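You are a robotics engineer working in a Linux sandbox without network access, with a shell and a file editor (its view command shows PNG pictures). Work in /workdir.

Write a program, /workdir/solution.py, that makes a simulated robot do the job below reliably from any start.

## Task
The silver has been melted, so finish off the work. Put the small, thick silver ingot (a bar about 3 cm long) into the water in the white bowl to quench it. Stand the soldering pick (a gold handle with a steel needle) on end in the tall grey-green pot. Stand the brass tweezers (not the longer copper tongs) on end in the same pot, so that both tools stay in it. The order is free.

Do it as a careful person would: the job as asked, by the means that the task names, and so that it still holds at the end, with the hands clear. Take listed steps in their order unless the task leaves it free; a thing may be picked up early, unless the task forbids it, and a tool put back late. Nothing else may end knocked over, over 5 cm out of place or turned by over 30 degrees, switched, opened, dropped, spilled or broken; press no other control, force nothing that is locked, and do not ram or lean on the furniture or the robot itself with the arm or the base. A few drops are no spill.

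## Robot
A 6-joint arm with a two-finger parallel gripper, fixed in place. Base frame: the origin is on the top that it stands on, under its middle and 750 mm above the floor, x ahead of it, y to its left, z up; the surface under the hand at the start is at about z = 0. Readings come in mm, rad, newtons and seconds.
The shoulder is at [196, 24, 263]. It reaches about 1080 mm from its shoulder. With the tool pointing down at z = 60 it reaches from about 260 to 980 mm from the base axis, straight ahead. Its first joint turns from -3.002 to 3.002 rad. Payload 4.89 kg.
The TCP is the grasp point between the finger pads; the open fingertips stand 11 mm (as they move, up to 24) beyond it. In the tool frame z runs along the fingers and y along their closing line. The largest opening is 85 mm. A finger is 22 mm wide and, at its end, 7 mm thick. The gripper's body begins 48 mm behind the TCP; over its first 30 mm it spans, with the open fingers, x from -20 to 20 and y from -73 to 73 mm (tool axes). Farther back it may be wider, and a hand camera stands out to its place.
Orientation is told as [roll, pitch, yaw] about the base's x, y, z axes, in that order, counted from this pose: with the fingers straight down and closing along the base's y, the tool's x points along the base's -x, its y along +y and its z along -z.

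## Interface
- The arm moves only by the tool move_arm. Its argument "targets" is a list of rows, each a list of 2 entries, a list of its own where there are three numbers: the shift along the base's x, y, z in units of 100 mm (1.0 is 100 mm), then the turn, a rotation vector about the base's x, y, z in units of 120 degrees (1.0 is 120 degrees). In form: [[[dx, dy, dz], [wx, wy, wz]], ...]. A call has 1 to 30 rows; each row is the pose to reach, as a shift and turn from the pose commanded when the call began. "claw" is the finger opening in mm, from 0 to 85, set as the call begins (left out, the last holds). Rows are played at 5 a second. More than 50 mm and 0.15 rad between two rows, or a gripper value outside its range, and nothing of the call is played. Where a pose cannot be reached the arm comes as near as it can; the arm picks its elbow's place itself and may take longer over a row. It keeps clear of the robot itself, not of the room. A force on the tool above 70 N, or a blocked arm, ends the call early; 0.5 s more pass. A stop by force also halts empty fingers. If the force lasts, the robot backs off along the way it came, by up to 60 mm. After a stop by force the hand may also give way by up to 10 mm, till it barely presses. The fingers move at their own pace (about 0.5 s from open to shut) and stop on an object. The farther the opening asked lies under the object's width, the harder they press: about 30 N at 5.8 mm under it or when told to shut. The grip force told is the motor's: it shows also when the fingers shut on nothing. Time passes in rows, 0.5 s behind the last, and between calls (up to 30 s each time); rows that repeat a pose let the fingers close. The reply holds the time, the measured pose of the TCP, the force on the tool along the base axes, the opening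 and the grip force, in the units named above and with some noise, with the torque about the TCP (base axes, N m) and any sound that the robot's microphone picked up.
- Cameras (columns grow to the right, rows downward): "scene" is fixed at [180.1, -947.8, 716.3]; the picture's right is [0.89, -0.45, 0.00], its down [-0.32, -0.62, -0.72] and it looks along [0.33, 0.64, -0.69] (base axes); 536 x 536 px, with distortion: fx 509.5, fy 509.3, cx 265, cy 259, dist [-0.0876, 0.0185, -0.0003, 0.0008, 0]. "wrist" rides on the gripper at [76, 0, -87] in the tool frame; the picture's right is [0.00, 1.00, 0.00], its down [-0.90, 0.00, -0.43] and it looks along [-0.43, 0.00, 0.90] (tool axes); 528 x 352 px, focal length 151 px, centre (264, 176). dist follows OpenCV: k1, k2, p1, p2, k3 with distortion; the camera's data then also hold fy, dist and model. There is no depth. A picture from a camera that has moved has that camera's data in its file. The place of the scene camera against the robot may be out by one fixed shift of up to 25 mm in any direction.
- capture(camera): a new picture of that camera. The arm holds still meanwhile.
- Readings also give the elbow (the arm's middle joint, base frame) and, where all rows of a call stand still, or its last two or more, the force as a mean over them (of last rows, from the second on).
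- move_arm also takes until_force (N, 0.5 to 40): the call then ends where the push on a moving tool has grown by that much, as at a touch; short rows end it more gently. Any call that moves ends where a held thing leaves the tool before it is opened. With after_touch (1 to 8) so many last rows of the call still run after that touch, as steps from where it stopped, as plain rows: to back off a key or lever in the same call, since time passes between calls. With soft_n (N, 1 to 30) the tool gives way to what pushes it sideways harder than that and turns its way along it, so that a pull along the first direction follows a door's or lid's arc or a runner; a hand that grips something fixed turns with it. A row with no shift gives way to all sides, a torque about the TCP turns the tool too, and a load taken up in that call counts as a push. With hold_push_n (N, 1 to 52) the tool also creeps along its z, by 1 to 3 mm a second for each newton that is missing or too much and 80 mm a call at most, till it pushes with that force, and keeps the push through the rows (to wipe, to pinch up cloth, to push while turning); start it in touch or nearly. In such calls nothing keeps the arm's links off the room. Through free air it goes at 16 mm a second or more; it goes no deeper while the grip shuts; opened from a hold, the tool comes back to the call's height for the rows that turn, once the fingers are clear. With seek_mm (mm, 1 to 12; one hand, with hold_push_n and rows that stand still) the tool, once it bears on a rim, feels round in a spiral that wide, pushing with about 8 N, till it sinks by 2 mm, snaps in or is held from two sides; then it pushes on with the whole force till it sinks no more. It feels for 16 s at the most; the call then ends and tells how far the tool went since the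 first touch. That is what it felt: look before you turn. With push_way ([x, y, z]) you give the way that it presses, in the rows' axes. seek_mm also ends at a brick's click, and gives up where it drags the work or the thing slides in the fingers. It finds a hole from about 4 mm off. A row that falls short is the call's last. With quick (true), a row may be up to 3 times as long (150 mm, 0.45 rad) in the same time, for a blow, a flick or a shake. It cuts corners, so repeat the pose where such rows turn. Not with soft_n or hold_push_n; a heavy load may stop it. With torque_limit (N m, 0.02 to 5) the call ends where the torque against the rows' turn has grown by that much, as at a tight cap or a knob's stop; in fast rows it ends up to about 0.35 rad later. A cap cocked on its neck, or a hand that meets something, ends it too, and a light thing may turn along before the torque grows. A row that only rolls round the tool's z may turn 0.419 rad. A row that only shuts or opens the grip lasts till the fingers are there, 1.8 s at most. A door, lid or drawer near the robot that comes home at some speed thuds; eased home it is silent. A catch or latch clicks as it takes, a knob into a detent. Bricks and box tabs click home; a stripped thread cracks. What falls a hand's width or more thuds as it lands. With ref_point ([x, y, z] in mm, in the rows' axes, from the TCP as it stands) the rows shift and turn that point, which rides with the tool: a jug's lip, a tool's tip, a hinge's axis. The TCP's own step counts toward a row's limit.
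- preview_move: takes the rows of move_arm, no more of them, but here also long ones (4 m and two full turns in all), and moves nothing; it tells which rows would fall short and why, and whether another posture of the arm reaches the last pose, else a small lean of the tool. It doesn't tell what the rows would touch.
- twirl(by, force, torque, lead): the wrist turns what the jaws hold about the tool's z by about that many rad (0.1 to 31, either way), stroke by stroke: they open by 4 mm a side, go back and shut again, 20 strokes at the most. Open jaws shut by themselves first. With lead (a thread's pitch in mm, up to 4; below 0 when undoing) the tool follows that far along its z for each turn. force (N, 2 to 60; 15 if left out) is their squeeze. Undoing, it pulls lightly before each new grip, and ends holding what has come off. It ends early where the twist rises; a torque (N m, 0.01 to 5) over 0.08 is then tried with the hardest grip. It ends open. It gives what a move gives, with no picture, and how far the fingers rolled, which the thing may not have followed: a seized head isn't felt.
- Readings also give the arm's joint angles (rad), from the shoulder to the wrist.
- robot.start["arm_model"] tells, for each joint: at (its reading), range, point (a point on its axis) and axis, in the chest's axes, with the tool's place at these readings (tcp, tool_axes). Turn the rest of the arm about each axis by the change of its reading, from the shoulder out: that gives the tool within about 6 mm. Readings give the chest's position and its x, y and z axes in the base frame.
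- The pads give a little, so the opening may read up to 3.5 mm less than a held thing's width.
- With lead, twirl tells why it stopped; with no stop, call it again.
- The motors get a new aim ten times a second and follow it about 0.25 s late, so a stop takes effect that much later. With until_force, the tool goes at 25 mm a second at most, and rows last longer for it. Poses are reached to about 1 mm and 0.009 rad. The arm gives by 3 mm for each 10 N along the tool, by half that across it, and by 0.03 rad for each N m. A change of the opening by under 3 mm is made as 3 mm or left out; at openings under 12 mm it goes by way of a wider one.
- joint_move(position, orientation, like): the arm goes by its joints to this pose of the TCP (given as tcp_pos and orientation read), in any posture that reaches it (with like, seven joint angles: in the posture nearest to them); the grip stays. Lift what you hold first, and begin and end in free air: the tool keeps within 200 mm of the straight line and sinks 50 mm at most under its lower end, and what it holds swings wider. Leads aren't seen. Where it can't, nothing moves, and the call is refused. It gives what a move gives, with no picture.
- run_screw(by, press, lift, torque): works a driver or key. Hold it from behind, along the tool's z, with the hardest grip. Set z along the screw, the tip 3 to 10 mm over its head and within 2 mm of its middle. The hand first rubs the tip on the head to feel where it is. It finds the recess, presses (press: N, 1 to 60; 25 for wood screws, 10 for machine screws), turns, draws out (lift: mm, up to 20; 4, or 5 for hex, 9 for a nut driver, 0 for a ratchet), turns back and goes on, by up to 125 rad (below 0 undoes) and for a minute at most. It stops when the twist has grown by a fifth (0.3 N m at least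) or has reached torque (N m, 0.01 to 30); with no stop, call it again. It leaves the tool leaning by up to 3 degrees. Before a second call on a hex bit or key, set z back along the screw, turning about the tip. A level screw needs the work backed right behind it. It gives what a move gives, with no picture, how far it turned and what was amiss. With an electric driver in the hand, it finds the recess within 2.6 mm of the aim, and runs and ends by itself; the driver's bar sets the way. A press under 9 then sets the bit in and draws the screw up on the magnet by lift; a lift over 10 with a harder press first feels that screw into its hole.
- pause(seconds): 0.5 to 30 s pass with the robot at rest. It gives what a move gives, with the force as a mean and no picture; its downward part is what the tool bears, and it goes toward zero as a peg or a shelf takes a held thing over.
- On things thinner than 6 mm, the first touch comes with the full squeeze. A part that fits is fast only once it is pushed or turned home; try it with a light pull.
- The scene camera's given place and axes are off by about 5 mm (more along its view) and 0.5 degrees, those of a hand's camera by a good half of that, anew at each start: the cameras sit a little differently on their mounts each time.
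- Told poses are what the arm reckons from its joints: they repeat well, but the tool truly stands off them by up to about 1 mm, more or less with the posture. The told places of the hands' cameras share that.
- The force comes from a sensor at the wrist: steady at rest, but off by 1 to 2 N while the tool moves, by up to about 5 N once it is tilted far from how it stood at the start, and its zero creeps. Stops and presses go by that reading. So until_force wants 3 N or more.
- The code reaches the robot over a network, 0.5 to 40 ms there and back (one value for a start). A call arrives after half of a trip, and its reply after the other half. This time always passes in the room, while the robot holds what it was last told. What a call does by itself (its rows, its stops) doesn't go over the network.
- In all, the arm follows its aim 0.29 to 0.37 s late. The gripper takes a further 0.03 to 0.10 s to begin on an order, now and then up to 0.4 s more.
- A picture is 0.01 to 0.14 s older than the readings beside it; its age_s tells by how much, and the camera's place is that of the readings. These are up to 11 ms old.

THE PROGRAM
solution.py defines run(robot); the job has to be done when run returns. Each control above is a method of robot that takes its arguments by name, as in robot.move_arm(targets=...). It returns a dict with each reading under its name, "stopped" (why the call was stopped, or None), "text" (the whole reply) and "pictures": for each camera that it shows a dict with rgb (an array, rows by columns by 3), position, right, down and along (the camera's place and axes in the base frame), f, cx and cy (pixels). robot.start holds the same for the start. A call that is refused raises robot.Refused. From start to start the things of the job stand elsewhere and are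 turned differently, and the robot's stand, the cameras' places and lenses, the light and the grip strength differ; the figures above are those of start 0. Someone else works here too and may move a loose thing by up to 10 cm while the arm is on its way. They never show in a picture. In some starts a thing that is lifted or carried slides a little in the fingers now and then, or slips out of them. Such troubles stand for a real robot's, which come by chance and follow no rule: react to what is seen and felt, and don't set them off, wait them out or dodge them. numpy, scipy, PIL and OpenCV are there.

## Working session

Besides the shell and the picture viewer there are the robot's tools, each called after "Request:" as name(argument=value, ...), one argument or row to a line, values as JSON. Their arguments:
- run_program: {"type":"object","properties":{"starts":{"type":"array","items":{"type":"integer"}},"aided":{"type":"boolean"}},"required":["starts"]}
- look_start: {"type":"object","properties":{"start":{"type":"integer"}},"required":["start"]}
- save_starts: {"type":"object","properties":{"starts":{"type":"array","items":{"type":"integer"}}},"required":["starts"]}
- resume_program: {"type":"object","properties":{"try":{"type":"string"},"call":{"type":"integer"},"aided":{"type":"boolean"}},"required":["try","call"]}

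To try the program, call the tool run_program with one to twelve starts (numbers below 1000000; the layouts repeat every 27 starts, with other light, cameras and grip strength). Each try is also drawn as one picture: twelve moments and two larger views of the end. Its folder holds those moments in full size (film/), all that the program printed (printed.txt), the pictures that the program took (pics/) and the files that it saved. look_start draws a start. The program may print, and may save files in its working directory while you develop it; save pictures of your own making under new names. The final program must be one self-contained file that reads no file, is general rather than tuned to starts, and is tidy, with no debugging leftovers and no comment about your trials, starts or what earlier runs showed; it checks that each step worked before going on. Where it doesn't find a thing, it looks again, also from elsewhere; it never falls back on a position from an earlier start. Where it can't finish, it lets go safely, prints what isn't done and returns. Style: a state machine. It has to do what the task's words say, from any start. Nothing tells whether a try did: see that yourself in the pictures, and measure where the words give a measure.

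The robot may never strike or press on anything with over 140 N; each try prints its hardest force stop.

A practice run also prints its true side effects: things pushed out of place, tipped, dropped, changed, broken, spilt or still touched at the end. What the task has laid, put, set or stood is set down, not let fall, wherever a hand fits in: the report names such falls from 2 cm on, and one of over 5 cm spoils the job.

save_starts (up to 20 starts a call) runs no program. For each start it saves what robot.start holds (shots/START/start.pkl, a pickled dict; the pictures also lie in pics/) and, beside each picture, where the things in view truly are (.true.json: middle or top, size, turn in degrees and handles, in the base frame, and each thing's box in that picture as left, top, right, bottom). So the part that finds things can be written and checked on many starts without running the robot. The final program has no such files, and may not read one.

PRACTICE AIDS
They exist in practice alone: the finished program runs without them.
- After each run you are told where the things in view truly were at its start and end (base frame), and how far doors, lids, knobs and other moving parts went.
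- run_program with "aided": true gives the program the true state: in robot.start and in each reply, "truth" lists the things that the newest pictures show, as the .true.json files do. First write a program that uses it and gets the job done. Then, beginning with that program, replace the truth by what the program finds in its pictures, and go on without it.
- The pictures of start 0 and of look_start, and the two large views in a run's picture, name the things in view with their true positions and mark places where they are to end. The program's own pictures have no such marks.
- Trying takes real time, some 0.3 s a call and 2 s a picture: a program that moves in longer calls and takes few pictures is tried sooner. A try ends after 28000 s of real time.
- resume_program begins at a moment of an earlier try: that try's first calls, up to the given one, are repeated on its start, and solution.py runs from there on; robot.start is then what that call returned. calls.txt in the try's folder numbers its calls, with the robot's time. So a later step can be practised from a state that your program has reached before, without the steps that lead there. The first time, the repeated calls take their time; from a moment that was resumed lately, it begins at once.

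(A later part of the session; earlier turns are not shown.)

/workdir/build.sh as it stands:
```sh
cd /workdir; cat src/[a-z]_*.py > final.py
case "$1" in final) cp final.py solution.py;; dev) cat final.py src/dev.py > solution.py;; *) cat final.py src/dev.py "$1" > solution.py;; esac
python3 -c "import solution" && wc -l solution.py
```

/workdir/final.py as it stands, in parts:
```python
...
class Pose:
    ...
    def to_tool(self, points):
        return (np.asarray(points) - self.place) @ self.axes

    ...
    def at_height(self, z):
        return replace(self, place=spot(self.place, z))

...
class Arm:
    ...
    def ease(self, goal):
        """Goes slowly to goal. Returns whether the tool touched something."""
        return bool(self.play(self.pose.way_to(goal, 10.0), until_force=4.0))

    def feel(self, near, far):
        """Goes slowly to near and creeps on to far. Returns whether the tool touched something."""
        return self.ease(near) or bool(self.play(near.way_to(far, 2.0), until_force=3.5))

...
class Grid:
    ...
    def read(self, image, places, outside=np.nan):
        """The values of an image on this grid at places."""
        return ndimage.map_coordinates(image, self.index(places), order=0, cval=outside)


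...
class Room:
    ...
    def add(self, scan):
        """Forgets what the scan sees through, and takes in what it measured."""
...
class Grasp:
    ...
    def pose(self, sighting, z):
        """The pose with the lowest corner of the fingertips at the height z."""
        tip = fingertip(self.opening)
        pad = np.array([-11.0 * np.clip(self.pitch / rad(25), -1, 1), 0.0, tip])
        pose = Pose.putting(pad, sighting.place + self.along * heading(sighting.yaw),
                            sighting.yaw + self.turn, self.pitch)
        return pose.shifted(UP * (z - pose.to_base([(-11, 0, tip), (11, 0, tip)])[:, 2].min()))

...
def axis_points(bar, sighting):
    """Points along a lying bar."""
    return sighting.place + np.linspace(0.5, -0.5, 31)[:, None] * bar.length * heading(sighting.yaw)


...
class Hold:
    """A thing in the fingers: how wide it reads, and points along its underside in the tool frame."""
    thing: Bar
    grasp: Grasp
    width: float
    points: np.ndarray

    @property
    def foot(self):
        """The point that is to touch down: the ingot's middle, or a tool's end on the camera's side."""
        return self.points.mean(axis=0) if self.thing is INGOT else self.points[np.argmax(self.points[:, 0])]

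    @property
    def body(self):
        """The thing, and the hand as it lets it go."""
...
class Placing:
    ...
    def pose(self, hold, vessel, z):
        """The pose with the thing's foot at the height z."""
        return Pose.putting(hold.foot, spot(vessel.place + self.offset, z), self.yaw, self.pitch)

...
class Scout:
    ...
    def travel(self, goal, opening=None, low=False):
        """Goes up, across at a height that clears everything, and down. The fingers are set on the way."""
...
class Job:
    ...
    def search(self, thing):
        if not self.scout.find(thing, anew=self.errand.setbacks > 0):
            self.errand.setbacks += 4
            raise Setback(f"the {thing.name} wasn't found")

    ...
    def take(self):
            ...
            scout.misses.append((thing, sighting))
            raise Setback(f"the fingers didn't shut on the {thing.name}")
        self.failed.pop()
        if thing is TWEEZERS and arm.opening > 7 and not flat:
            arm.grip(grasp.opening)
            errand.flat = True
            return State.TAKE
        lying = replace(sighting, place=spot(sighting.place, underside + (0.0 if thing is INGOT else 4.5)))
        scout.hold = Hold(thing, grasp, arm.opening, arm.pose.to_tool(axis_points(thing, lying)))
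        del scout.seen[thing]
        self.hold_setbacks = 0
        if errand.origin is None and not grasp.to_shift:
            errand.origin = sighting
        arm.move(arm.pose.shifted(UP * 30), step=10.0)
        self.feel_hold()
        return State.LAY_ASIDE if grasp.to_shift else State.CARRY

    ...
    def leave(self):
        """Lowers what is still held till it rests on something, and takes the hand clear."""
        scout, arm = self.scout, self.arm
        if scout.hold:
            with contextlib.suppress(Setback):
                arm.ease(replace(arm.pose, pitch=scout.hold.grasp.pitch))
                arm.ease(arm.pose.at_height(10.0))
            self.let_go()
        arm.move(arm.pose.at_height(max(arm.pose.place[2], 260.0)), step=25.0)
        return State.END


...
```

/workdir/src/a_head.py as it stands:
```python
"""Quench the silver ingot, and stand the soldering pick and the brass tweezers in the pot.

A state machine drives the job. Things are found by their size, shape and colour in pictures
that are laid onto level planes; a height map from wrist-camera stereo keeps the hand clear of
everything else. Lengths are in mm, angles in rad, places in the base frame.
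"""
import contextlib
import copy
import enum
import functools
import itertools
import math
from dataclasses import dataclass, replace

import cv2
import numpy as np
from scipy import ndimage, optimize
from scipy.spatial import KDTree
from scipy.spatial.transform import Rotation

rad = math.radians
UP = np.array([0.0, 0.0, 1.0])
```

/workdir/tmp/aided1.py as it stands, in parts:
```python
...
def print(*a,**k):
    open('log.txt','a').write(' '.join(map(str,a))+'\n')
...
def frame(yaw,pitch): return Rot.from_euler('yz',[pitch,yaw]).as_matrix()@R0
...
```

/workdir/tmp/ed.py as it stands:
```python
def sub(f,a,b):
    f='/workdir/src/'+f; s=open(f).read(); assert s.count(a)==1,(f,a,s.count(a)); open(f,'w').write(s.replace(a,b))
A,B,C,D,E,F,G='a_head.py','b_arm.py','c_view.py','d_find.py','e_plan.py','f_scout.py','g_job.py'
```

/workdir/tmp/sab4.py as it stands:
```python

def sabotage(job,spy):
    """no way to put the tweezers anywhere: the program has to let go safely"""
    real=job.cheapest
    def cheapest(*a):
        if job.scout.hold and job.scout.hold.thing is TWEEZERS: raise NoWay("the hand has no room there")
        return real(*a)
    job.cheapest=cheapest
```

```bash
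cd /workdir && python3 - <<'EOF'
exec(open('/workdir/tmp/ed.py').read())
sub(E,'''    """A thing in the fingers: how wide it reads, and points along its underside in the tool frame."""
    thing: Bar
    grasp: Grasp
    width: float
    points: np.ndarray
''','''    """A thing in the fingers."""
    thing: Bar
    grasp: Grasp
    width: float            # as the fingers read it
    points: np.ndarray      # along the ingot's underside or a tool's axis, in the tool frame
    source: Pose            # just above the place where it was taken
''')
sub(G,'arm.pose.to_tool(axis_points(thing, lying)))','arm.pose.to_tool(axis_points(thing, lying)), above)')
sub(G,'''        """Lowers what is still held till it rests on something, and takes the hand clear."""
        scout, arm = self.scout, self.arm
        if scout.hold:
            with contextlib.suppress(Setback):
                arm.ease(replace(arm.pose, pitch=scout.hold.grasp.pitch))
                arm.ease(arm.pose.at_height(10.0))
''','''        """Puts back what is still held, lowering it till it rests, and takes the hand clear."""
        scout, arm = self.scout, self.arm
        if scout.hold:
            with contextlib.suppress(Setback):
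                scout.travel(scout.hold.source)
            with contextlib.suppress(Setback):
                arm.feel(arm.pose.at_height(40.0), arm.pose.at_height(15.0))
''')
EOF
bash build.sh tmp/sab4.py; sed 's/   */ /g' runs/025_start14?/log.txt | grep -A7 "^CARRY silver" | cut -c1-150
```

```text
1570 solution.py
CARRY silver ingot call 56 t 69.9 pic 16
 plan {'yaw': -180, 'pitch': 0, 'offset': [0.0, -0.0, -0.0], 'cost': 0.0} clear 25
 inhand [ 2. -0. -6.] tilt 0 exp 0 op 14.0
 confirm True [ 548.58 -535.25 46. ] 0.61 err al -0.9 ac -1.0 z 23
SET_DOWN silver ingot call 62 t 74.2 pic 17
 stop 65 80.0 stopped in row 6: the force on the tool changed by as much as was aske [] [548.2, -535.3, 29.8] F [0.5, -0.7, 0.7] op 14.0
 foot at [ 548.77 -535.39 5.21]
 grip 25.0 -> 24.8 0.1 [ 547.9 -535.5 30.8]
--
CARRY silver ingot call 56 t 73.4 pic 16
 plan {'yaw': 0, 'pitch': 0, 'offset': [-0.0, -0.0, -0.0], 'cost': 0.0} clear 24
 inhand [ 1. -0. -5.] tilt 0 exp 0 op 13.9
 confirm True [ 606.71 -560.29 46. ] 0.75 err al -1.1 ac 2.0 z 23
SET_DOWN silver ingot call 62 t 77.5 pic 17
 stop 65 83.6 stopped in row 7: the force on the tool changed by as much as was aske [] [607.1, -561.1, 30.0] F [-0.6, 0.1, 1.7] op 13.9
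 foot at [ 607.09 -560.46 5.23]
 grip 24.9 -> 24.7 0.0 [ 607.3 -560.9 30.7]
```

Request:
run_program(
  starts=[140],
  aided=true,
)

```text
start 140: the program ran to its end; ended at 169 s after 128 calls; force stops 0; side effects: none; picture: runs/026_start140/film.png
truly, at the start (base frame, mm): silver ingot middle [480.0, -640.0, 26.0], turned 0.0 degrees; quench bowl middle [548.0, -534.0, 23.0], turned 68.0 degrees; soldering pick middle [323.0, -516.0, 4.0], turned 133.0 degrees; brush pot middle [429.0, -499.0, 43.0], turned 108.0 degrees; brass tweezers middle [279.0, -510.0, 5.0], turned 136.0 degrees; torch igniter button middle [575.0, -365.0, 147.0], slid to -0.0 (shut 0.0, open 5.0); torch gas knob middle [600.0, -365.0, 125.0], turned to 0.0 degrees (shut 0.0, open 120.0); lilac case lid middle [403.0, -222.0, 72.0], turned to -0.0 degrees (shut 0.0, open 105.0); butane blowtorch middle [559.0, -365.0, 72.0], turned 0.0 degrees; lilac case middle [403.0, -222.0, 34.0], turned 0.0 degrees; butane can middle [700.0, -180.0, 83.0], turned 0.0 degrees; steel heat shield middle [255.0, -239.0, 35.0], turned 0.0 degrees; third hand swivel middle [229.0, -340.0, 68.0], turned to 0.0 degrees (shut -80.0, open 80.0); third hand arm middle [199.0, -360.0, 69.0], turned to 0.0 degrees (shut -25.0, open 50.0); wide silver ring middle [680.0, -390.0, 10.0], turned 0.0 degrees; third hand stand middle [228.0, -340.0, 31.0], turned 0.0 degrees
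truly, at the end (base frame, mm): quench bowl middle [548.0, -534.0, 23.0], turned 68.0 degrees; soldering pick middle [323.0, -516.0, 4.0], turned 133.0 degrees; brush pot middle [429.0, -499.0, 43.0], turned 108.0 degrees; brass tweezers middle [282.0, -510.0, 5.0], turned 135.0 degrees; brass tweezers arm middle [276.0, -510.0, 5.0], turned to -0.0 degrees (shut 0.0, open 4.0); short silver offcut middle [272.0, -556.0, 0.0], turned 0.0 degrees; fourth silver bezel strip bend middle [359.0, -592.0, 2.0], turned to 0.0 degrees (shut 0.0, open 80.0); long silver offcut middle [269.0, -570.0, 0.0], turned 0.0 degrees; third silver bezel strip bend middle [346.0, -598.0, 1.0], turned to 0.0 degrees (shut 0.0, open 80.0); second silver bezel strip bend middle [330.0, -605.0, 0.0], turned to 0.0 degrees (shut 0.0, open 80.0); first silver bezel strip bend middle [314.0, -614.0, 0.0], turned to 0.0 degrees (shut 0.0, open 80.0); silver star plate middle [356.0, -486.0, 0.0], turned 0.0 degrees; silver bezel strip middle [296.0, -622.0, 1.0], turned 0.0 degrees; silver star plate middle [324.0, -464.0, 0.0], turned 0.0 degrees; silver star plate middle [385.0, -480.0, 0.0], turned 0.0 degrees; third hand arm middle [199.0, -360.0, 69.0], turned to 0.0 degrees (shut -25.0, open 50.0)
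truly, parts that move: torch igniter button slides from 0 (shut) to 5 (open) mm: -0 at the start, -0 to -0 on the way, -0 at the end; torch gas knob turns from 0 (shut) to 120 (open) degrees: 0 at the start, 0 to 0 on the way, 0 at the end; lilac case lid turns from 0 (shut) to 105 (open) degrees: -0 at the start, -0 to -0 on the way, -0 at the end; third hand swivel turns from -80 (shut) to 80 (open) degrees: 0 at the start, 0 to 0 on the way, 0 at the end; third hand arm turns from -25 (shut) to 50 (open) degrees: 0 at the start, 0 to 0 on the way, 0 at the end; fourth silver bezel strip bend turns from 0 (shut) to 80 (open) degrees: 0 at the start, 0 to 0 on the way, 0 at the end; third silver bezel strip bend turns from 0 (shut) to 80 (open) degrees: 0 at the start, 0 to 0 on the way, 0 at the end; brass tweezers arm turns from 0 (shut) to 4 (open) degrees: -0 at the start, -0 to 0.7 on the way, -0 at the end
Not done: the brass tweezers into the grey-green pot (the hand has no room there).
Not done: the soldering pick into the grey-green pot (it wasn't begun).
```

```bash
cd /workdir && bash build.sh final && cp final.py tmp/checkpoint3.py && cmp final.py solution.py && python3 - <<'EOF'
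import ast,collections,re
s=open('/workdir/solution.py').read(); t=ast.parse(s)
words=collections.Counter(re.findall(r'[A-Za-z_]\w*',s))
names=set()
for n in ast.walk(t):
    if isinstance(n,(ast.FunctionDef,ast.ClassDef)): names.add(n.name)
    elif isinstance(n,ast.Name) and isinstance(n.ctx,ast.Store): names.add(n.id)
    elif isinstance(n,ast.Attribute) and isinstance(n.ctx,ast.Store): names.add(n.attr)
    elif isinstance(n,ast.alias): names.add(n.asname or n.name)
print('used once:',[n for n in names if words[n]<2])
for f in ast.walk(t):
    if isinstance(f,ast.FunctionDef):
        st={n.id for n in ast.walk(f) if isinstance(n,ast.Name) and isinstance(n.ctx,ast.Store)}; ld={n.id for n in ast.walk(f) if isinstance(n,ast.Name) and isinstance(n.ctx,ast.Load)}
        if st-ld-{'_'}: print(f.name,'unused locals',st-ld-{'_'})
        a={x.arg for x in f.args.args}-ld-{'self'}
        if a: print(f.name,'unused args',a)
print(max(map(len,s.split('\n'))), [l for l in s.split('\n') if re.search(r'\bopen\(|pickle|truth|print\(|trial|debug|TODO',l)])
EOF
```

```text
1493 solution.py
used once: []
stands_in_pot unused locals {'green'}
outline_doubt unused args {'maps'}
outline_doubt unused args {'views', 'sighting'}
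candidates unused args {'scan'}
120 ['                print(f"Not done: the {errand.thing.name} into the {errand.vessel.name} ({errand.trouble}).")']
```

Request:
run_program(
  starts=[212,213,214,215,216,217,218,219,220,221,222,223],
)

```text
start 212: the program ran to its end; ended at 242 s after 185 calls; force stops 0; side effects: none; picture: runs/027_start212/film.png
truly, at the start (base frame, mm): silver ingot middle [480.0, -640.0, 26.0], turned 0.0 degrees; quench bowl middle [611.0, -584.0, 23.0], turned -17.0 degrees; soldering pick middle [323.0, -516.0, 4.0], turned 133.0 degrees; brush pot middle [445.0, -524.0, 43.0], turned -35.0 degrees; brass tweezers middle [279.0, -510.0, 5.0], turned 136.0 degrees; steel stake middle [-85.0, -612.0, 55.0], turned 0.0 degrees; clear pot middle [-43.0, -618.0, 39.0], turned 0.0 degrees; soldering block middle [44.0, -542.0, 36.0], turned 21.0 degrees
truly, at the end (base frame, mm): quench bowl middle [611.0, -584.0, 23.0], turned -17.0 degrees; soldering pick middle [455.0, -541.0, 83.0], turned -30.0 degrees; brush pot middle [445.0, -524.0, 43.0], turned -35.0 degrees; brass tweezers middle [454.0, -526.0, 64.0], turned 136.0 degrees; torch igniter button middle [575.0, -365.0, 147.0], slid to -0.0 (shut 0.0, open 5.0); torch gas knob middle [600.0, -365.0, 125.0], turned to 0.0 degrees (shut 0.0, open 120.0); butane blowtorch middle [559.0, -365.0, 72.0], turned 0.0 degrees; silver star plate middle [385.0, -480.0, 0.0], turned 0.0 degrees; charcoal block middle [480.0, -640.0, 10.0], turned 0.0 degrees; silver star plate middle [356.0, -486.0, 0.0], turned 0.0 degrees; silver star plate middle [324.0, -464.0, 0.0], turned 0.0 degrees; third silver bezel strip bend middle [346.0, -598.0, 1.0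], turned to 0.0 degrees (shut 0.0, open 80.0); narrow silver ring middle [680.0, -435.0, 7.0], turned 0.0 degrees; long silver offcut middle [269.0, -570.0, 0.0], turned 0.0 degrees; wide silver ring middle [680.0, -390.0, 10.0], turned 0.0 degrees; lilac case lid middle [403.0, -222.0, 72.0], turned to -0.0 degrees (shut 0.0, open 105.0)
truly, parts that move: torch igniter button slides from 0 (shut) to 5 (open) mm: -0 at the start, -0 to -0 on the way, -0 at the end; torch gas knob turns from 0 (shut) to 120 (open) degrees: 0 at the start, 0 to 0 on the way, 0 at the end; lilac case lid turns from 0 (shut) to 105 (open) degrees: -0 at the start, -0 to -0 on the way, -0 at the end; third silver bezel strip bend turns from 0 (shut) to 80 (open) degrees: 0 at the start, 0 to 0 on the way, 0 at the end; brass tweezers arm turns from 0 (shut) to 4 (open) degrees: -0 at the start, -0 to -0 on the way, -0 at the end; third hand swivel turns from -80 (shut) to 80 (open) degrees: 0 at the start, 0 to 0 on the way, 0 at the end; third hand arm turns from -25 (shut) to 50 (open) degrees: 0 at the start, 0 to 0 on the way, 0 at the end; third hand jaw turns from 0 (shut) to 10 (open) degrees: -0 at the start, -0 to -0 on the way, -0 at the end

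start 213: the program ran to its end; ended at 245 s after 187 calls; force stops 0; side effects: none; picture: runs/027_start213/film.png
truly, at the start (base frame, mm): silver ingot middle [480.0, -640.0, 26.0], turned 0.0 degrees; quench bowl middle [607.0, -637.0, 23.0], turned -179.0 degrees; soldering pick middle [323.0, -516.0, 4.0], turned 133.0 degrees; brush pot middle [510.0, -461.0, 43.0], turned 21.0 degrees; brass tweezers middle [279.0, -510.0, 5.0], turned 136.0 degrees; third hand jaw middle [161.0, -370.0, 76.0], turned to -0.0 degrees (shut 0.0, open 10.0); third hand arm middle [199.0, -360.0, 69.0], turned to 0.0 degrees (shut -25.0, open 50.0); third hand swivel middle [229.0, -340.0, 68.0], turned to 0.0 degrees (shut -80.0, open 80.0); soldering block middle [44.0, -542.0, 36.0], turned 21.0 degrees; soldering board middle [35.0, -499.0, 22.0], turned 0.0 degrees; wire rack middle [23.0, -507.0, 7.0], turned 0.0 degrees; third hand stand middle [228.0, -340.0, 31.0], turned 0.0 degrees; clear pot middle [-43.0, -618.0, 39.0], turned 0.0 degrees; steel stake middle [-85.0, -612.0, 55.0], turned 0.0 degrees; brass tweezers arm middle [273.0, -511.0, 5.0], turned to -0.0 degrees (shut 0.0, open 4.0); flux dish middle [0.0, -270.0, 10.0], turned 0.0 degrees
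truly, at the end (base frame, mm): quench bowl middle [607.0, -637.0, 23.0], turned -179.0 degrees; soldering pick middle [523.0, -476.0, 82.0], turned -19.0 degrees; brush pot middle [510.0, -461.0, 43.0], turned 21.0 degrees; brass tweezers middle [518.0, -463.0, 63.0], turned 152.0 degrees; torch igniter button middle [575.0, -365.0, 147.0], slid to -0.0 (shut 0.0, open 5.0); torch gas knob middle [600.0, -365.0, 125.0], turned to 0.0 degrees (shut 0.0, open 120.0); brass tweezers arm middle [514.0, -466.0, 60.0], turned to -0.0 degrees (shut 0.0, open 4.0); butane blowtorch middle [559.0, -365.0, 72.0], turned 0.0 degrees; wide silver ring middle [680.0, -390.0, 10.0], turned 0.0 degrees; narrow silver ring middle [680.0, -435.0, 7.0], turned 0.0 degrees; silver star plate middle [385.0, -480.0, 0.0], turned 0.0 degrees; blackened silver ring middle [712.0, -440.0, 8.0], turned 0.0 degrees; lilac case lid middle [403.0, -222.0, 72.0], turned to -0.0 degrees (shut 0.0, open 105.0); silver star plate middle [356.0, -486.0, 0.0], turned 0.0 degrees; felt tray middle [730.0, -410.0, 6.0], turned 0.0 degrees; charcoal block middle [480.0, -640.0, 10.0], turned 0.0 degrees
truly, parts that move: third hand jaw turns from 0 (shut) to 10 (open) degrees: -0 at the start, -0 to -0 on the way, -0 at the end; third hand arm turns from -25 (shut) to 50 (open) degrees: 0 at the start, 0 to 0 on the way, 0 at the end; third hand swivel turns from -80 (shut) to 80 (open) degrees: 0 at the start, 0 to 0 on the way, 0 at the end; brass tweezers arm turns from 0 (shut) to 4 (open) degrees: -0 at the start, -0 to 0.2 on the way, -0 at the end; torch igniter button slides from 0 (shut) to 5 (open) mm: -0 at the start, -0 to -0 on the way, -0 at the end; torch gas knob turns from 0 (shut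) to 120 (open) degrees: 0 at the start, 0 to 0 on the way, 0 at the end; lilac case lid turns from 0 (shut) to 105 (open) degrees: -0 at the start, -0 to -0 on the way, -0 at the end; fourth silver bezel strip bend turns from 0 (shut) to 80 (open) degrees: 0 at the start, 0 to 0 on the way, 0 at the end

start 214: the program ran to its end; ended at 237 s after 183 calls; force stops 0; side effects: none; picture: runs/027_start214/film.png
truly, at the start (base frame, mm): silver ingot middle [480.0, -640.0, 26.0], turned 0.0 degrees; quench bowl middle [652.0, -565.0, 23.0], turned -45.0 degrees; soldering pick middle [323.0, -516.0, 4.0], turned 133.0 degrees; brush pot middle [389.0, -349.0, 43.0], turned 86.0 degrees; brass tweezers middle [279.0, -510.0, 5.0], turned 136.0 degrees; third hand swivel middle [229.0, -340.0, 68.0], turned to 0.0 degrees (shut -80.0, open 80.0); third hand arm middle [199.0, -360.0, 69.0], turned to 0.0 degrees (shut -25.0, open 50.0); third hand jaw middle [161.0, -370.0, 76.0], turned to -0.0 degrees (shut 0.0, open 10.0); lilac case lid middle [403.0, -222.0, 72.0], turned to -0.0 degrees (shut 0.0, open 105.0); steel heat shield middle [255.0, -239.0, 35.0], turned 0.0 degrees; third hand stand middle [228.0, -340.0, 31.0], turned 0.0 degrees; torch igniter button middle [575.0, -365.0, 147.0], slid to -0.0 (shut 0.0, open 5.0); lilac case middle [403.0, -222.0, 34.0], turned 0.0 degrees; silver star plate middle [324.0, -464.0, 0.0], turned 0.0 degrees; torch gas knob middle [600.0, -365.0, 125.0], turned to 0.0 degrees (shut 0.0, open 120.0); silver star plate middle [356.0, -486.0, 0.0], turned 0.0 degrees
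truly, at the end (base frame, mm): quench bowl middle [652.0, -565.0, 23.0], turned -46.0 degrees; soldering pick middle [409.0, -353.0, 85.0], turned 11.0 degrees; brush pot middle [389.0, -349.0, 43.0], turned 86.0 degrees; brass tweezers middle [397.0, -346.0, 63.0], turned -178.0 degrees; brass tweezers arm middle [395.0, -350.0, 60.0], turned to -0.0 degrees (shut 0.0, open 4.0); lilac case lid middle [403.0, -222.0, 72.0], turned to -0.0 degrees (shut 0.0, open 105.0); torch igniter button middle [575.0, -365.0, 147.0], slid to -0.0 (shut 0.0, open 5.0); torch gas knob middle [600.0, -365.0, 125.0], turned to 0.0 degrees (shut 0.0, open 120.0); lilac case middle [403.0, -222.0, 34.0], turned 0.0 degrees; third hand swivel middle [229.0, -340.0, 68.0], turned to 0.0 degrees (shut -80.0, open 80.0); butane blowtorch middle [559.0, -365.0, 72.0], turned 0.0 degrees; steel heat shield middle [255.0, -239.0, 35.0], turned 0.0 degrees; third hand arm middle [199.0, -360.0, 69.0], turned to 0.0 degrees (shut -25.0, open 50.0); third hand stand middle [228.0, -340.0, 31.0], turned 0.0 degrees; third hand jaw middle [161.0, -370.0, 76.0], turned to -0.0 degrees (shut 0.0, open 10.0); silver star plate middle [324.0, -464.0, 0.0], turned 0.0 degrees
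truly, parts that move: third hand swivel turns from -80 (shut) to 80 (open) degrees: 0 at the start, 0 to 0 on the way, 0 at the end; third hand arm turns from -25 (shut) to 50 (open) degrees: 0 at the start, 0 to 0 on the way, 0 at the end; third hand jaw turns from 0 (shut) to 10 (open) degrees: -0 at the start, -0 to -0 on the way, -0 at the end; lilac case lid turns from 0 (shut) to 105 (open) degrees: -0 at the start, -0 to -0 on the way, -0 at the end; torch igniter button slides from 0 (shut) to 5 (open) mm: -0 at the start, -0 to -0 on the way, -0 at the end; torch gas knob turns from 0 (shut) to 120 (open) degrees: 0 at the start, 0 to 0 on the way, 0 at the end; fourth silver bezel strip bend turns from 0 (shut) to 80 (open) degrees: 0 at the start, 0 to 0 on the way, 0 at the end; brass tweezers arm turns from 0 (shut) to 4 (open) degrees: -0 at the start, -0 to -0 on the way, -0 at the end

start 215: the program ran to its end; ended at 244 s after 187 calls; force stops 0; side effects: none; picture: runs/027_start215/film.png
truly, at the start (base frame, mm): silver ingot middle [480.0, -640.0, 26.0], turned 0.0 degrees; quench bowl middle [631.0, -546.0, 23.0], turned -160.0 degrees; soldering pick middle [323.0, -516.0, 4.0], turned 133.0 degrees; brush pot middle [372.0, -392.0, 43.0], turned 57.0 degrees; brass tweezers middle [279.0, -510.0, 5.0], turned 136.0 degrees; steel stake middle [-85.0, -612.0, 55.0], turned 0.0 degrees; clear pot middle [-43.0, -618.0, 39.0], turned 0.0 degrees; soldering block middle [44.0, -542.0, 36.0], turned 21.0 degrees; soldering board middle [35.0, -499.0, 22.0], turned 0.0 degrees; wire rack middle [23.0, -507.0, 7.0], turned 0.0 degrees; third hand jaw middle [161.0, -370.0, 76.0], turned to -0.0 degrees (shut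 0.0, open 10.0); pickle pot lid middle [-365.0, -540.0, 125.0], turned 0.0 degrees; copper tongs middle [-239.0, -555.0, 6.0], turned 90.0 degrees; copper tongs arm middle [-254.0, -549.0, 6.0], turned to -0.0 degrees (shut 0.0, open 9.0); third hand arm middle [199.0, -360.0, 69.0], turned to 0.0 degrees (shut -25.0, open 50.0)
truly, at the end (base frame, mm): quench bowl middle [631.0, -546.0, 23.0], turned -161.0 degrees; soldering pick middle [386.0, -405.0, 82.0], turned -19.0 degrees; brush pot middle [372.0, -392.0, 43.0], turned 57.0 degrees; brass tweezers middle [380.0, -392.0, 65.0], turned 156.0 degrees; brass tweezers arm middle [379.0, -396.0, 60.0], turned to -0.0 degrees (shut 0.0, open 4.0); torch igniter button middle [575.0, -365.0, 147.0], slid to -0.0 (shut 0.0, open 5.0); lilac case lid middle [403.0, -222.0, 72.0], turned to -0.0 degrees (shut 0.0, open 105.0); torch gas knob middle [600.0, -365.0, 125.0], turned to 0.0 degrees (shut 0.0, open 120.0); third hand swivel middle [229.0, -340.0, 68.0], turned to 0.0 degrees (shut -80.0, open 80.0); butane blowtorch middle [559.0, -365.0, 72.0], turned 0.0 degrees; lilac case middle [403.0, -222.0, 34.0], turned 0.0 degrees; third hand arm middle [199.0, -360.0, 69.0], turned to 0.0 degrees (shut -25.0, open 50.0); silver star plate middle [385.0, -480.0, 0.0], turned 0.0 degrees; silver star plate middle [324.0, -464.0, 0.0], turned 0.0 degrees; steel heat shield middle [255.0, -239.0, 35.0], turned 0.0 degrees; third hand jaw middle [161.0, -370.0, 76.0], turned to -0.0 degrees (shut 0.0, open 10.0)
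truly, parts that move: third hand jaw turns from 0 (shut) to 10 (open) degrees: -0 at the start, -0 to -0 on the way, -0 at the end; copper tongs arm turns from 0 (shut) to 9 (open) degrees: -0 at the start, -0 to -0 on the way, -0 at the end; third hand arm turns from -25 (shut) to 50 (open) degrees: 0 at the start, 0 to 0 on the way, 0 at the end; torch igniter button slides from 0 (shut) to 5 (open) mm: -0 at the start, -0 to -0 on the way, -0 at the end; torch gas knob turns from 0 (shut) to 120 (open) degrees: 0 at the start, 0 to 0 on the way, 0 at the end; lilac case lid turns from 0 (shut) to 105 (open) degrees: -0 at the start, -0 to -0 on the way, -0 at the end; third hand swivel turns from -80 (shut) to 80 (open) degrees: 0 at the start, 0 to 0 on the way, 0 at the end; brass tweezers arm turns from 0 (shut) to 4 (open) degrees: -0 at the start, -0 to 0.1 on the way, -0 at the end

start 216: the program ran to its end; ended at 250 s after 189 calls; force stops 0; side effects: none; picture: runs/027_start216/film.png
truly, at the start (base frame, mm): silver ingot middle [530.0, -640.0, 26.0], turned 0.0 degrees; quench bowl middle [682.0, -551.0, 23.0], turned -72.0 degrees; soldering pick middle [373.0, -516.0, 4.0], turned 133.0 degrees; brush pot middle [548.0, -465.0, 43.0], turned -98.0 degrees; brass tweezers middle [329.0, -510.0, 5.0], turned 136.0 degrees; lilac case lid middle [453.0, -222.0, 72.0], turned to -0.0 degrees (shut 0.0, open 105.0); lilac case middle [453.0, -222.0, 34.0], turned 0.0 degrees; steel heat shield middle [305.0, -239.0, 35.0], turned 0.0 degrees; torch igniter button middle [625.0, -365.0, 147.0], slid to -0.0 (shut 0.0, open 5.0); butane can middle [750.0, -180.0, 83.0], turned 0.0 degrees; torch gas knob middle [650.0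, -365.0, 125.0], turned to 0.0 degrees (shut 0.0, open 120.0); butane blowtorch middle [609.0, -365.0, 72.0], turned 0.0 degrees; third hand swivel middle [279.0, -340.0, 68.0], turned to 0.0 degrees (shut -80.0, open 80.0)
truly, at the end (base frame, mm): quench bowl middle [682.0, -551.0, 23.0], turned -72.0 degrees; soldering pick middle [558.0, -482.0, 83.0], turned -32.0 degrees; brush pot middle [548.0, -465.0, 43.0], turned -98.0 degrees; brass tweezers middle [556.0, -468.0, 63.0], turned 138.0 degrees; torch igniter button middle [625.0, -365.0, 147.0], slid to -0.0 (shut 0.0, open 5.0); torch gas knob middle [650.0, -365.0, 125.0], turned to 0.0 degrees (shut 0.0, open 120.0); brass tweezers arm middle [551.0, -470.0, 60.0], turned to -0.0 degrees (shut 0.0, open 4.0); butane blowtorch middle [609.0, -365.0, 72.0], turned 0.0 degrees; thin silver offcut middle [464.0, -503.0, 0.0], turned 0.0 degrees; narrow silver ring middle [730.0, -435.0, 7.0], turned 0.0 degrees; wide silver ring middle [730.0, -390.0, 10.0], turned 0.0 degrees; silver star plate middle [435.0, -480.0, 0.0], turned 0.0 degrees; blackened silver ring middle [762.0, -440.0, 8.0], turned 0.0 degrees; silver star plate middle [406.0, -486.0, 0.0], turned 0.0 degrees; lilac case lid middle [453.0, -222.0, 72.0], turned to -0.0 degrees (shut 0.0, open 105.0); charcoal block middle [530.0, -640.0, 10.0], turned 0.0 degrees
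truly, parts that move: lilac case lid turns from 0 (shut) to 105 (open) degrees: -0 at the start, -0 to -0 on the way, -0 at the end; torch igniter button slides from 0 (shut) to 5 (open) mm: -0 at the start, -0 to -0 on the way, -0 at the end; torch gas knob turns from 0 (shut) to 120 (open) degrees: 0 at the start, 0 to 0 on the way, 0 at the end; third hand swivel turns from -80 (shut) to 80 (open) degrees: 0 at the start, 0 to 0 on the way, 0 at the end; fourth silver bezel strip bend turns from 0 (shut) to 80 (open) degrees: 0 at the start, 0 to 0 on the way, 0 at the end; third silver bezel strip bend turns from 0 (shut) to 80 (open) degrees: 0 at the start, 0 to 0 on the way, 0 at the end; second silver bezel strip bend turns from 0 (shut) to 80 (open) degrees: 0 at the start, 0 to 0 on the way, 0 at the end; first silver bezel strip bend turns from 0 (shut) to 80 (open) degrees: 0 at the start, 0 to 0 on the way, 0 at the end

start 217: the program ran to its end; ended at 285 s after 204 calls; force stops 0; side effects: none; picture: runs/027_start217/film.png
truly, at the start (base frame, mm): silver ingot middle [480.0, -640.0, 26.0], turned 0.0 degrees; quench bowl middle [653.0, -627.0, 23.0], turned -111.0 degrees; soldering pick middle [323.0, -516.0, 4.0], turned 133.0 degrees; brush pot middle [493.0, -474.0, 43.0], turned -138.0 degrees; brass tweezers middle [279.0, -510.0, 5.0], turned 136.0 degrees; steel stake middle [-85.0, -612.0, 55.0], turned 0.0 degrees; clear pot middle [-43.0, -618.0, 39.0], turned 0.0 degrees; soldering block middle [44.0, -542.0, 36.0], turned 21.0 degrees; soldering board middle [35.0, -499.0, 22.0], turned 0.0 degrees; wire rack middle [23.0, -507.0, 7.0], turned 0.0 degrees; third hand jaw middle [161.0, -370.0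, 76.0], turned to -0.0 degrees (shut 0.0, open 10.0); copper tongs middle [-239.0, -555.0, 6.0], turned 90.0 degrees; pickle pot lid middle [-365.0, -540.0, 125.0], turned 0.0 degrees; copper tongs arm middle [-254.0, -549.0, 6.0], turned to -0.0 degrees (shut 0.0, open 9.0); third hand arm middle [199.0, -360.0, 69.0], turned to 0.0 degrees (shut -25.0, open 50.0)
truly, at the end (base frame, mm): quench bowl middle [653.0, -627.0, 23.0], turned -111.0 degrees; soldering pick middle [503.0, -491.0, 83.0], turned -31.0 degrees; brush pot middle [493.0, -474.0, 43.0], turned -139.0 degrees; brass tweezers middle [501.0, -477.0, 63.0], turned 139.0 degrees; torch igniter button middle [575.0, -365.0, 147.0], slid to -0.0 (shut 0.0, open 5.0); torch gas knob middle [600.0, -365.0, 125.0], turned to 0.0 degrees (shut 0.0, open 120.0); butane blowtorch middle [559.0, -365.0, 72.0], turned 0.0 degrees; silver star plate middle [385.0, -480.0, 0.0], turned 0.0 degrees; narrow silver ring middle [680.0, -435.0, 7.0], turned 0.0 degrees; wide silver ring middle [680.0, -390.0, 10.0], turned 0.0 degrees; silver star plate middle [356.0, -486.0, 0.0], turned 0.0 degrees; blackened silver ring middle [712.0, -440.0, 8.0], turned 0.0 degrees; charcoal block middle [480.0, -640.0, 10.0], turned 0.0 degrees; lilac case lid middle [403.0, -222.0, 72.0], turned to -0.0 degrees (shut 0.0, open 105.0); silver star plate middle [324.0, -464.0, 0.0], turned 0.0 degrees; felt tray middle [730.0, -410.0, 6.0], turned 0.0 degrees
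truly, parts that move: third hand jaw turns from 0 (shut) to 10 (open) degrees: -0 at the start, -0 to -0 on the way, -0 at the end; copper tongs arm turns from 0 (shut) to 9 (open) degrees: -0 at the start, -0 to -0 on the way, -0 at the end; third hand arm turns from -25 (shut) to 50 (open) degrees: 0 at the start, 0 to 0 on the way, 0 at the end; torch igniter button slides from 0 (shut) to 5 (open) mm: -0 at the start, -0 to -0 on the way, -0 at the end; torch gas knob turns from 0 (shut) to 120 (open) degrees: 0 at the start, 0 to 0 on the way, 0 at the end; lilac case lid turns from 0 (shut) to 105 (open) degrees: -0 at the start, -0 to -0 on the way, -0 at the end; second silver bezel strip bend turns from 0 (shut) to 80 (open) degrees: 0 at the start, 0 to 0 on the way, 0 at the end; brass tweezers arm turns from 0 (shut) to 4 (open) degrees: -0 at the start, -0 to 1.4 on the way, -0 at the end

start 218: the program ran to its end; ended at 239 s after 183 calls; force stops 0; side effects: none; picture: runs/027_start218/film.png
truly, at the start (base frame, mm): silver ingot middle [430.0, -640.0, 26.0], turned 0.0 degrees; quench bowl middle [467.0, -482.0, 23.0], turned 4.0 degrees; soldering pick middle [273.0, -516.0, 4.0], turned 133.0 degrees; brush pot middle [313.0, -339.0, 43.0], turned -105.0 degrees; brass tweezers middle [229.0, -510.0, 5.0], turned 136.0 degrees; torch igniter button middle [525.0, -365.0, 147.0], slid to -0.0 (shut 0.0, open 5.0); torch gas knob middle [550.0, -365.0, 125.0], turned to 0.0 degrees (shut 0.0, open 120.0); butane can middle [650.0, -180.0, 83.0], turned 0.0 degrees; lilac case lid middle [353.0, -222.0, 72.0], turned to -0.0 degrees (shut 0.0, open 105.0); butane blowtorch middle [509.0, -365.0, 72.0], turned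 0.0 degrees; lilac case middle [353.0, -222.0, 34.0], turned 0.0 degrees; ring cone middle [750.0, -200.0, 39.0], turned 0.0 degrees
truly, at the end (base frame, mm): quench bowl middle [467.0, -482.0, 23.0], turned 4.0 degrees; soldering pick middle [334.0, -341.0, 85.0], turned 15.0 degrees; brush pot middle [313.0, -339.0, 43.0], turned -105.0 degrees; brass tweezers middle [320.0, -334.0, 64.0], turned -175.0 degrees; brass tweezers arm middle [318.0, -339.0, 60.0], turned to -0.0 degrees (shut 0.0, open 4.0); lilac case lid middle [353.0, -222.0, 72.0], turned to -0.0 degrees (shut 0.0, open 105.0); third hand swivel middle [179.0, -340.0, 68.0], turned to 0.0 degrees (shut -80.0, open 80.0); torch igniter button middle [525.0, -365.0, 147.0], slid to -0.0 (shut 0.0, open 5.0); lilac case middle [353.0, -222.0, 34.0], turned 0.0 degrees; steel heat shield middle [205.0, -239.0, 35.0], turned 0.0 degrees; third hand arm middle [149.0, -360.0, 69.0], turned to 0.0 degrees (shut -25.0, open 50.0); third hand jaw middle [111.0, -370.0, 76.0], turned to -0.0 degrees (shut 0.0, open 10.0); torch gas knob middle [550.0, -365.0, 125.0], turned to 0.0 degrees (shut 0.0, open 120.0); third hand stand middle [178.0, -340.0, 31.0], turned 0.0 degrees; butane blowtorch middle [509.0, -365.0, 72.0], turned 0.0 degrees; silver star plate middle [274.0, -464.0, 0.0], turned 0.0 degrees
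truly, parts that move: torch igniter button slides from 0 (shut) to 5 (open) mm: -0 at the start, -0 to -0 on the way, -0 at the end; torch gas knob turns from 0 (shut) to 120 (open) degrees: 0 at the start, 0 to 0 on the way, 0 at the end; lilac case lid turns from 0 (shut) to 105 (open) degrees: -0 at the start, -0 to -0 on the way, -0 at the end; third hand swivel turns from -80 (shut) to 80 (open) degrees: 0 at the start, 0 to 0 on the way, 0 at the end; third hand arm turns from -25 (shut) to 50 (open) degrees: 0 at the start, 0 to 0 on the way, 0 at the end; third hand jaw turns from 0 (shut) to 10 (open) degrees: -0 at the start, -0 to -0 on the way, -0 at the end; brass tweezers arm turns from 0 (shut) to 4 (open) degrees: -0 at the start, -0 to 0.8 on the way, -0 at the end; first silver bezel strip bend turns from 0 (shut) to 80 (open) degrees: 0 at the start, 0 to 0 on the way, 0 at the end

start 219: the program ran to its end; ended at 235 s after 184 calls; force stops 0; side effects: none; picture: runs/027_start219/film.png
truly, at the start (base frame, mm): silver ingot middle [480.0, -640.0, 26.0], turned 0.0 degrees; quench bowl middle [501.0, -500.0, 23.0], turned -46.0 degrees; soldering pick middle [323.0, -516.0, 4.0], turned 133.0 degrees; brush pot middle [436.0, -355.0, 43.0], turned -93.0 degrees; brass tweezers middle [279.0, -510.0, 5.0], turned 136.0 degrees; torch igniter button middle [575.0, -365.0, 147.0], slid to -0.0 (shut 0.0, open 5.0); third hand swivel middle [229.0, -340.0, 68.0], turned to 0.0 degrees (shut -80.0, open 80.0); third hand arm middle [199.0, -360.0, 69.0], turned to 0.0 degrees (shut -25.0, open 50.0); third hand jaw middle [161.0, -370.0, 76.0], turned to -0.0 degrees (shut 0.0, open 10.0); torch gas knob middle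 [600.0, -365.0, 125.0], turned to 0.0 degrees (shut 0.0, open 120.0); silver star plate middle [324.0, -464.0, 0.0], turned 0.0 degrees; silver star plate middle [356.0, -486.0, 0.0], turned 0.0 degrees; silver star plate middle [385.0, -480.0, 0.0], turned 0.0 degrees; brass tweezers arm middle [273.0, -511.0, 5.0], turned to -0.0 degrees (shut 0.0, open 4.0); lilac case lid middle [403.0, -222.0, 72.0], turned to -0.0 degrees (shut 0.0, open 105.0); butane blowtorch middle [559.0, -365.0, 72.0], turned 0.0 degrees
truly, at the end (base frame, mm): quench bowl middle [501.0, -500.0, 23.0], turned -46.0 degrees; soldering pick middle [454.0, -364.0, 83.0], turned -4.0 degrees; brush pot middle [436.0, -355.0, 43.0], turned -93.0 degrees; brass tweezers middle [444.0, -354.0, 63.0], turned 169.0 degrees; torch igniter button middle [575.0, -365.0, 147.0], slid to -0.0 (shut 0.0, open 5.0); brass tweezers arm middle [441.0, -358.0, 60.0], turned to -0.0 degrees (shut 0.0, open 4.0); torch gas knob middle [600.0, -365.0, 125.0], turned to 0.0 degrees (shut 0.0, open 120.0); lilac case lid middle [403.0, -222.0, 72.0], turned to -0.0 degrees (shut 0.0, open 105.0); butane blowtorch middle [559.0, -365.0, 72.0], turned 0.0 degrees; lilac case middle [403.0, -222.0, 34.0], turned 0.0 degrees; third hand swivel middle [229.0, -340.0, 68.0], turned to 0.0 degrees (shut -80.0, open 80.0); steel heat shield middle [255.0, -239.0, 35.0], turned 0.0 degrees; silver star plate middle [385.0, -480.0, 0.0], turned 0.0 degrees; third hand arm middle [199.0, -360.0, 69.0], turned to 0.0 degrees (shut -25.0, open 50.0); silver star plate middle [356.0, -486.0, 0.0], turned 0.0 degrees; silver star plate middle [324.0, -464.0, 0.0], turned 0.0 degrees
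truly, parts that move: torch igniter button slides from 0 (shut) to 5 (open) mm: -0 at the start, -0 to -0 on the way, -0 at the end; third hand swivel turns from -80 (shut) to 80 (open) degrees: 0 at the start, 0 to 0 on the way, 0 at the end; third hand arm turns from -25 (shut) to 50 (open) degrees: 0 at the start, 0 to 0 on the way, 0 at the end; third hand jaw turns from 0 (shut) to 10 (open) degrees: -0 at the start, -0 to -0 on the way, -0 at the end; torch gas knob turns from 0 (shut) to 120 (open) degrees: 0 at the start, 0 to 0 on the way, 0 at the end; brass tweezers arm turns from 0 (shut) to 4 (open) degrees: -0 at the start, -0 to 0.4 on the way, -0 at the end; lilac case lid turns from 0 (shut) to 105 (open) degrees: -0 at the start, -0 to -0 on the way, -0 at the end; first silver bezel strip bend turns from 0 (shut) to 80 (open) degrees: 0 at the start, 0 to 0 on the way, 0 at the end

start 220: the program ran to its end; ended at 256 s after 190 calls; force stops 0; side effects: none; picture: runs/027_start220/film.png
truly, at the start (base frame, mm): silver ingot middle [530.0, -640.0, 26.0], turned 0.0 degrees; quench bowl middle [658.0, -576.0, 23.0], turned 96.0 degrees; soldering pick middle [373.0, -516.0, 4.0], turned 133.0 degrees; brush pot middle [497.0, -557.0, 43.0], turned -79.0 degrees; brass tweezers middle [329.0, -510.0, 5.0], turned 136.0 degrees; soldering block middle [94.0, -542.0, 36.0], turned 21.0 degrees; soldering board middle [85.0, -499.0, 22.0], turned 0.0 degrees; third hand jaw middle [211.0, -370.0, 76.0], turned to -0.0 degrees (shut 0.0, open 10.0); wire rack middle [73.0, -507.0, 7.0], turned 0.0 degrees; steel stake middle [-35.0, -612.0, 55.0], turned 0.0 degrees; clear pot middle [7.0, -618.0, 39.0], turned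 0.0 degrees; third hand arm middle [249.0, -360.0, 69.0], turned to 0.0 degrees (shut -25.0, open 50.0); third hand swivel middle [279.0, -340.0, 68.0], turned to 0.0 degrees (shut -80.0, open 80.0); flux dish middle [50.0, -270.0, 10.0], turned 0.0 degrees; brass tweezers arm middle [323.0, -511.0, 5.0], turned to -0.0 degrees (shut 0.0, open 4.0); third hand stand middle [278.0, -340.0, 31.0], turned 0.0 degrees
truly, at the end (base frame, mm): quench bowl middle [658.0, -576.0, 23.0], turned 96.0 degrees; soldering pick middle [514.0, -568.0, 83.0], turned -60.0 degrees; brush pot middle [497.0, -557.0, 43.0], turned -79.0 degrees; brass tweezers middle [502.0, -563.0, 64.0], turned 133.0 degrees; brass tweezers arm middle [498.0, -565.0, 60.0], turned to -0.0 degrees (shut 0.0, open 4.0); torch igniter button middle [625.0, -365.0, 147.0], slid to -0.0 (shut 0.0, open 5.0); torch gas knob middle [650.0, -365.0, 125.0], turned to 0.0 degrees (shut 0.0, open 120.0); charcoal block middle [530.0, -640.0, 10.0], turned 0.0 degrees; butane blowtorch middle [609.0, -365.0, 72.0], turned 0.0 degrees; silver star plate middle [435.0, -480.0, 0.0], turned 0.0 degrees; fourth silver bezel strip bend middle [409.0, -592.0, 2.0], turned to 0.0 degrees (shut 0.0, open 80.0); third silver bezel strip bend middle [396.0, -598.0, 1.0], turned to 0.0 degrees (shut 0.0, open 80.0); silver star plate middle [406.0, -486.0, 0.0], turned 0.0 degrees; second silver bezel strip bend middle [380.0, -605.0, 0.0], turned to 0.0 degrees (shut 0.0, open 80.0); first silver bezel strip bend middle [364.0, -614.0, 0.0], turned to 0.0 degrees (shut 0.0, open 80.0); silver star plate middle [374.0, -464.0, 0.0], turned 0.0 degrees
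truly, parts that move: third hand jaw turns from 0 (shut) to 10 (open) degrees: -0 at the start, -0 to -0 on the way, -0 at the end; third hand arm turns from -25 (shut) to 50 (open) degrees: 0 at the start, 0 to 0 on the way, 0 at the end; third hand swivel turns from -80 (shut) to 80 (open) degrees: 0 at the start, 0 to 0 on the way, 0 at the end; brass tweezers arm turns from 0 (shut) to 4 (open) degrees: -0 at the start, -0 to 3.6 on the way, -0 at the end; torch igniter button slides from 0 (shut) to 5 (open) mm: -0 at the start, -0 to -0 on the way, -0 at the end; torch gas knob turns from 0 (shut) to 120 (open) degrees: 0 at the start, 0 to 0 on the way, 0 at the end; lilac case lid turns from 0 (shut) to 105 (open) degrees: -0 at the start, -0 to -0 on the way, -0 at the end; fourth silver bezel strip bend turns from 0 (shut) to 80 (open) degrees: 0 at the start, 0 to 0 on the way, 0 at the end

start 221: the program ran to its end; ended at 233 s after 183 calls; force stops 0; side effects: none; picture: runs/027_start221/film.png
truly, at the start (base frame, mm): silver ingot middle [480.0, -640.0, 26.0], turned 0.0 degrees; quench bowl middle [548.0, -534.0, 23.0], turned 68.0 degrees; soldering pick middle [323.0, -516.0, 4.0], turned 133.0 degrees; brush pot middle [429.0, -499.0, 43.0], turned 108.0 degrees; brass tweezers middle [279.0, -510.0, 5.0], turned 136.0 degrees; steel stake middle [-85.0, -612.0, 55.0], turned 0.0 degrees; clear pot middle [-43.0, -618.0, 39.0], turned 0.0 degrees; soldering block middle [44.0, -542.0, 36.0], turned 21.0 degrees; copper tongs middle [-239.0, -555.0, 6.0], turned 90.0 degrees; pickle pot lid middle [-365.0, -540.0, 125.0], turned 0.0 degrees
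truly, at the end (base frame, mm): quench bowl middle [548.0, -534.0, 23.0], turned 68.0 degrees; soldering pick middle [438.0, -516.0, 84.0], turned -35.0 degrees; brush pot middle [429.0, -499.0, 43.0], turned 108.0 degrees; brass tweezers middle [436.0, -503.0, 64.0], turned 135.0 degrees; torch igniter button middle [575.0, -365.0, 147.0], slid to -0.0 (shut 0.0, open 5.0); brass tweezers arm middle [432.0, -504.0, 61.0], turned to -0.0 degrees (shut 0.0, open 4.0); torch gas knob middle [600.0, -365.0, 125.0], turned to 0.0 degrees (shut 0.0, open 120.0); butane blowtorch middle [559.0, -365.0, 72.0], turned 0.0 degrees; silver star plate middle [385.0, -480.0, 0.0], turned 0.0 degrees; silver star plate middle [356.0, -486.0, 0.0], turned 0.0 degrees; silver star plate middle [324.0, -464.0, 0.0], turned 0.0 degrees; charcoal block middle [480.0, -640.0, 10.0], turned 0.0 degrees; lilac case lid middle [403.0, -222.0, 72.0], turned to -0.0 degrees (shut 0.0, open 105.0); third hand swivel middle [229.0, -340.0, 68.0], turned to 0.0 degrees (shut -80.0, open 80.0); long silver offcut middle [269.0, -570.0, 0.0], turned 0.0 degrees; narrow silver ring middle [680.0, -435.0, 7.0], turned 0.0 degrees
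truly, parts that move: torch igniter button slides from 0 (shut) to 5 (open) mm: -0 at the start, -0 to -0 on the way, -0 at the end; torch gas knob turns from 0 (shut) to 120 (open) degrees: 0 at the start, 0 to 0 on the way, 0 at the end; lilac case lid turns from 0 (shut) to 105 (open) degrees: -0 at the start, -0 to -0 on the way, -0 at the end; brass tweezers arm turns from 0 (shut) to 4 (open) degrees: -0 at the start, -0 to -0 on the way, -0 at the end; third hand swivel turns from -80 (shut) to 80 (open) degrees: 0 at the start, 0 to 0 on the way, 0 at the end; third hand arm turns from -25 (shut) to 50 (open) degrees: 0 at the start, 0 to 0 on the way, 0 at the end; third hand jaw turns from 0 (shut) to 10 (open) degrees: -0 at the start, -0 to -0 on the way, -0 at the end; first silver bezel strip bend turns from 0 (shut) to 80 (open) degrees: 0 at the start, 0 to 0 on the way, 0 at the end

start 222: the program ran to its end; ended at 241 s after 186 calls; force stops 0; side effects: none; picture: runs/027_start222/film.png
truly, at the start (base frame, mm): silver ingot middle [480.0, -640.0, 26.0], turned 0.0 degrees; quench bowl middle [609.0, -560.0, 23.0], turned 69.0 degrees; soldering pick middle [323.0, -516.0, 4.0], turned 133.0 degrees; brush pot middle [487.0, -468.0, 43.0], turned -24.0 degrees; brass tweezers middle [279.0, -510.0, 5.0], turned 136.0 degrees; torch igniter button middle [575.0, -365.0, 147.0], slid to -0.0 (shut 0.0, open 5.0); torch gas knob middle [600.0, -365.0, 125.0], turned to 0.0 degrees (shut 0.0, open 120.0); silver star plate middle [385.0, -480.0, 0.0], turned 0.0 degrees; silver star plate middle [356.0, -486.0, 0.0], turned 0.0 degrees; silver star plate middle [324.0, -464.0, 0.0], turned 0.0 degrees; butane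 blowtorch middle [559.0, -365.0, 72.0], turned 0.0 degrees; brass tweezers arm middle [273.0, -511.0, 5.0], turned to -0.0 degrees (shut 0.0, open 4.0); third hand swivel middle [229.0, -340.0, 68.0], turned to 0.0 degrees (shut -80.0, open 80.0); third hand arm middle [199.0, -360.0, 69.0], turned to 0.0 degrees (shut -25.0, open 50.0); charcoal block middle [480.0, -640.0, 10.0], turned 0.0 degrees; short silver offcut middle [272.0, -556.0, 0.0], turned 0.0 degrees
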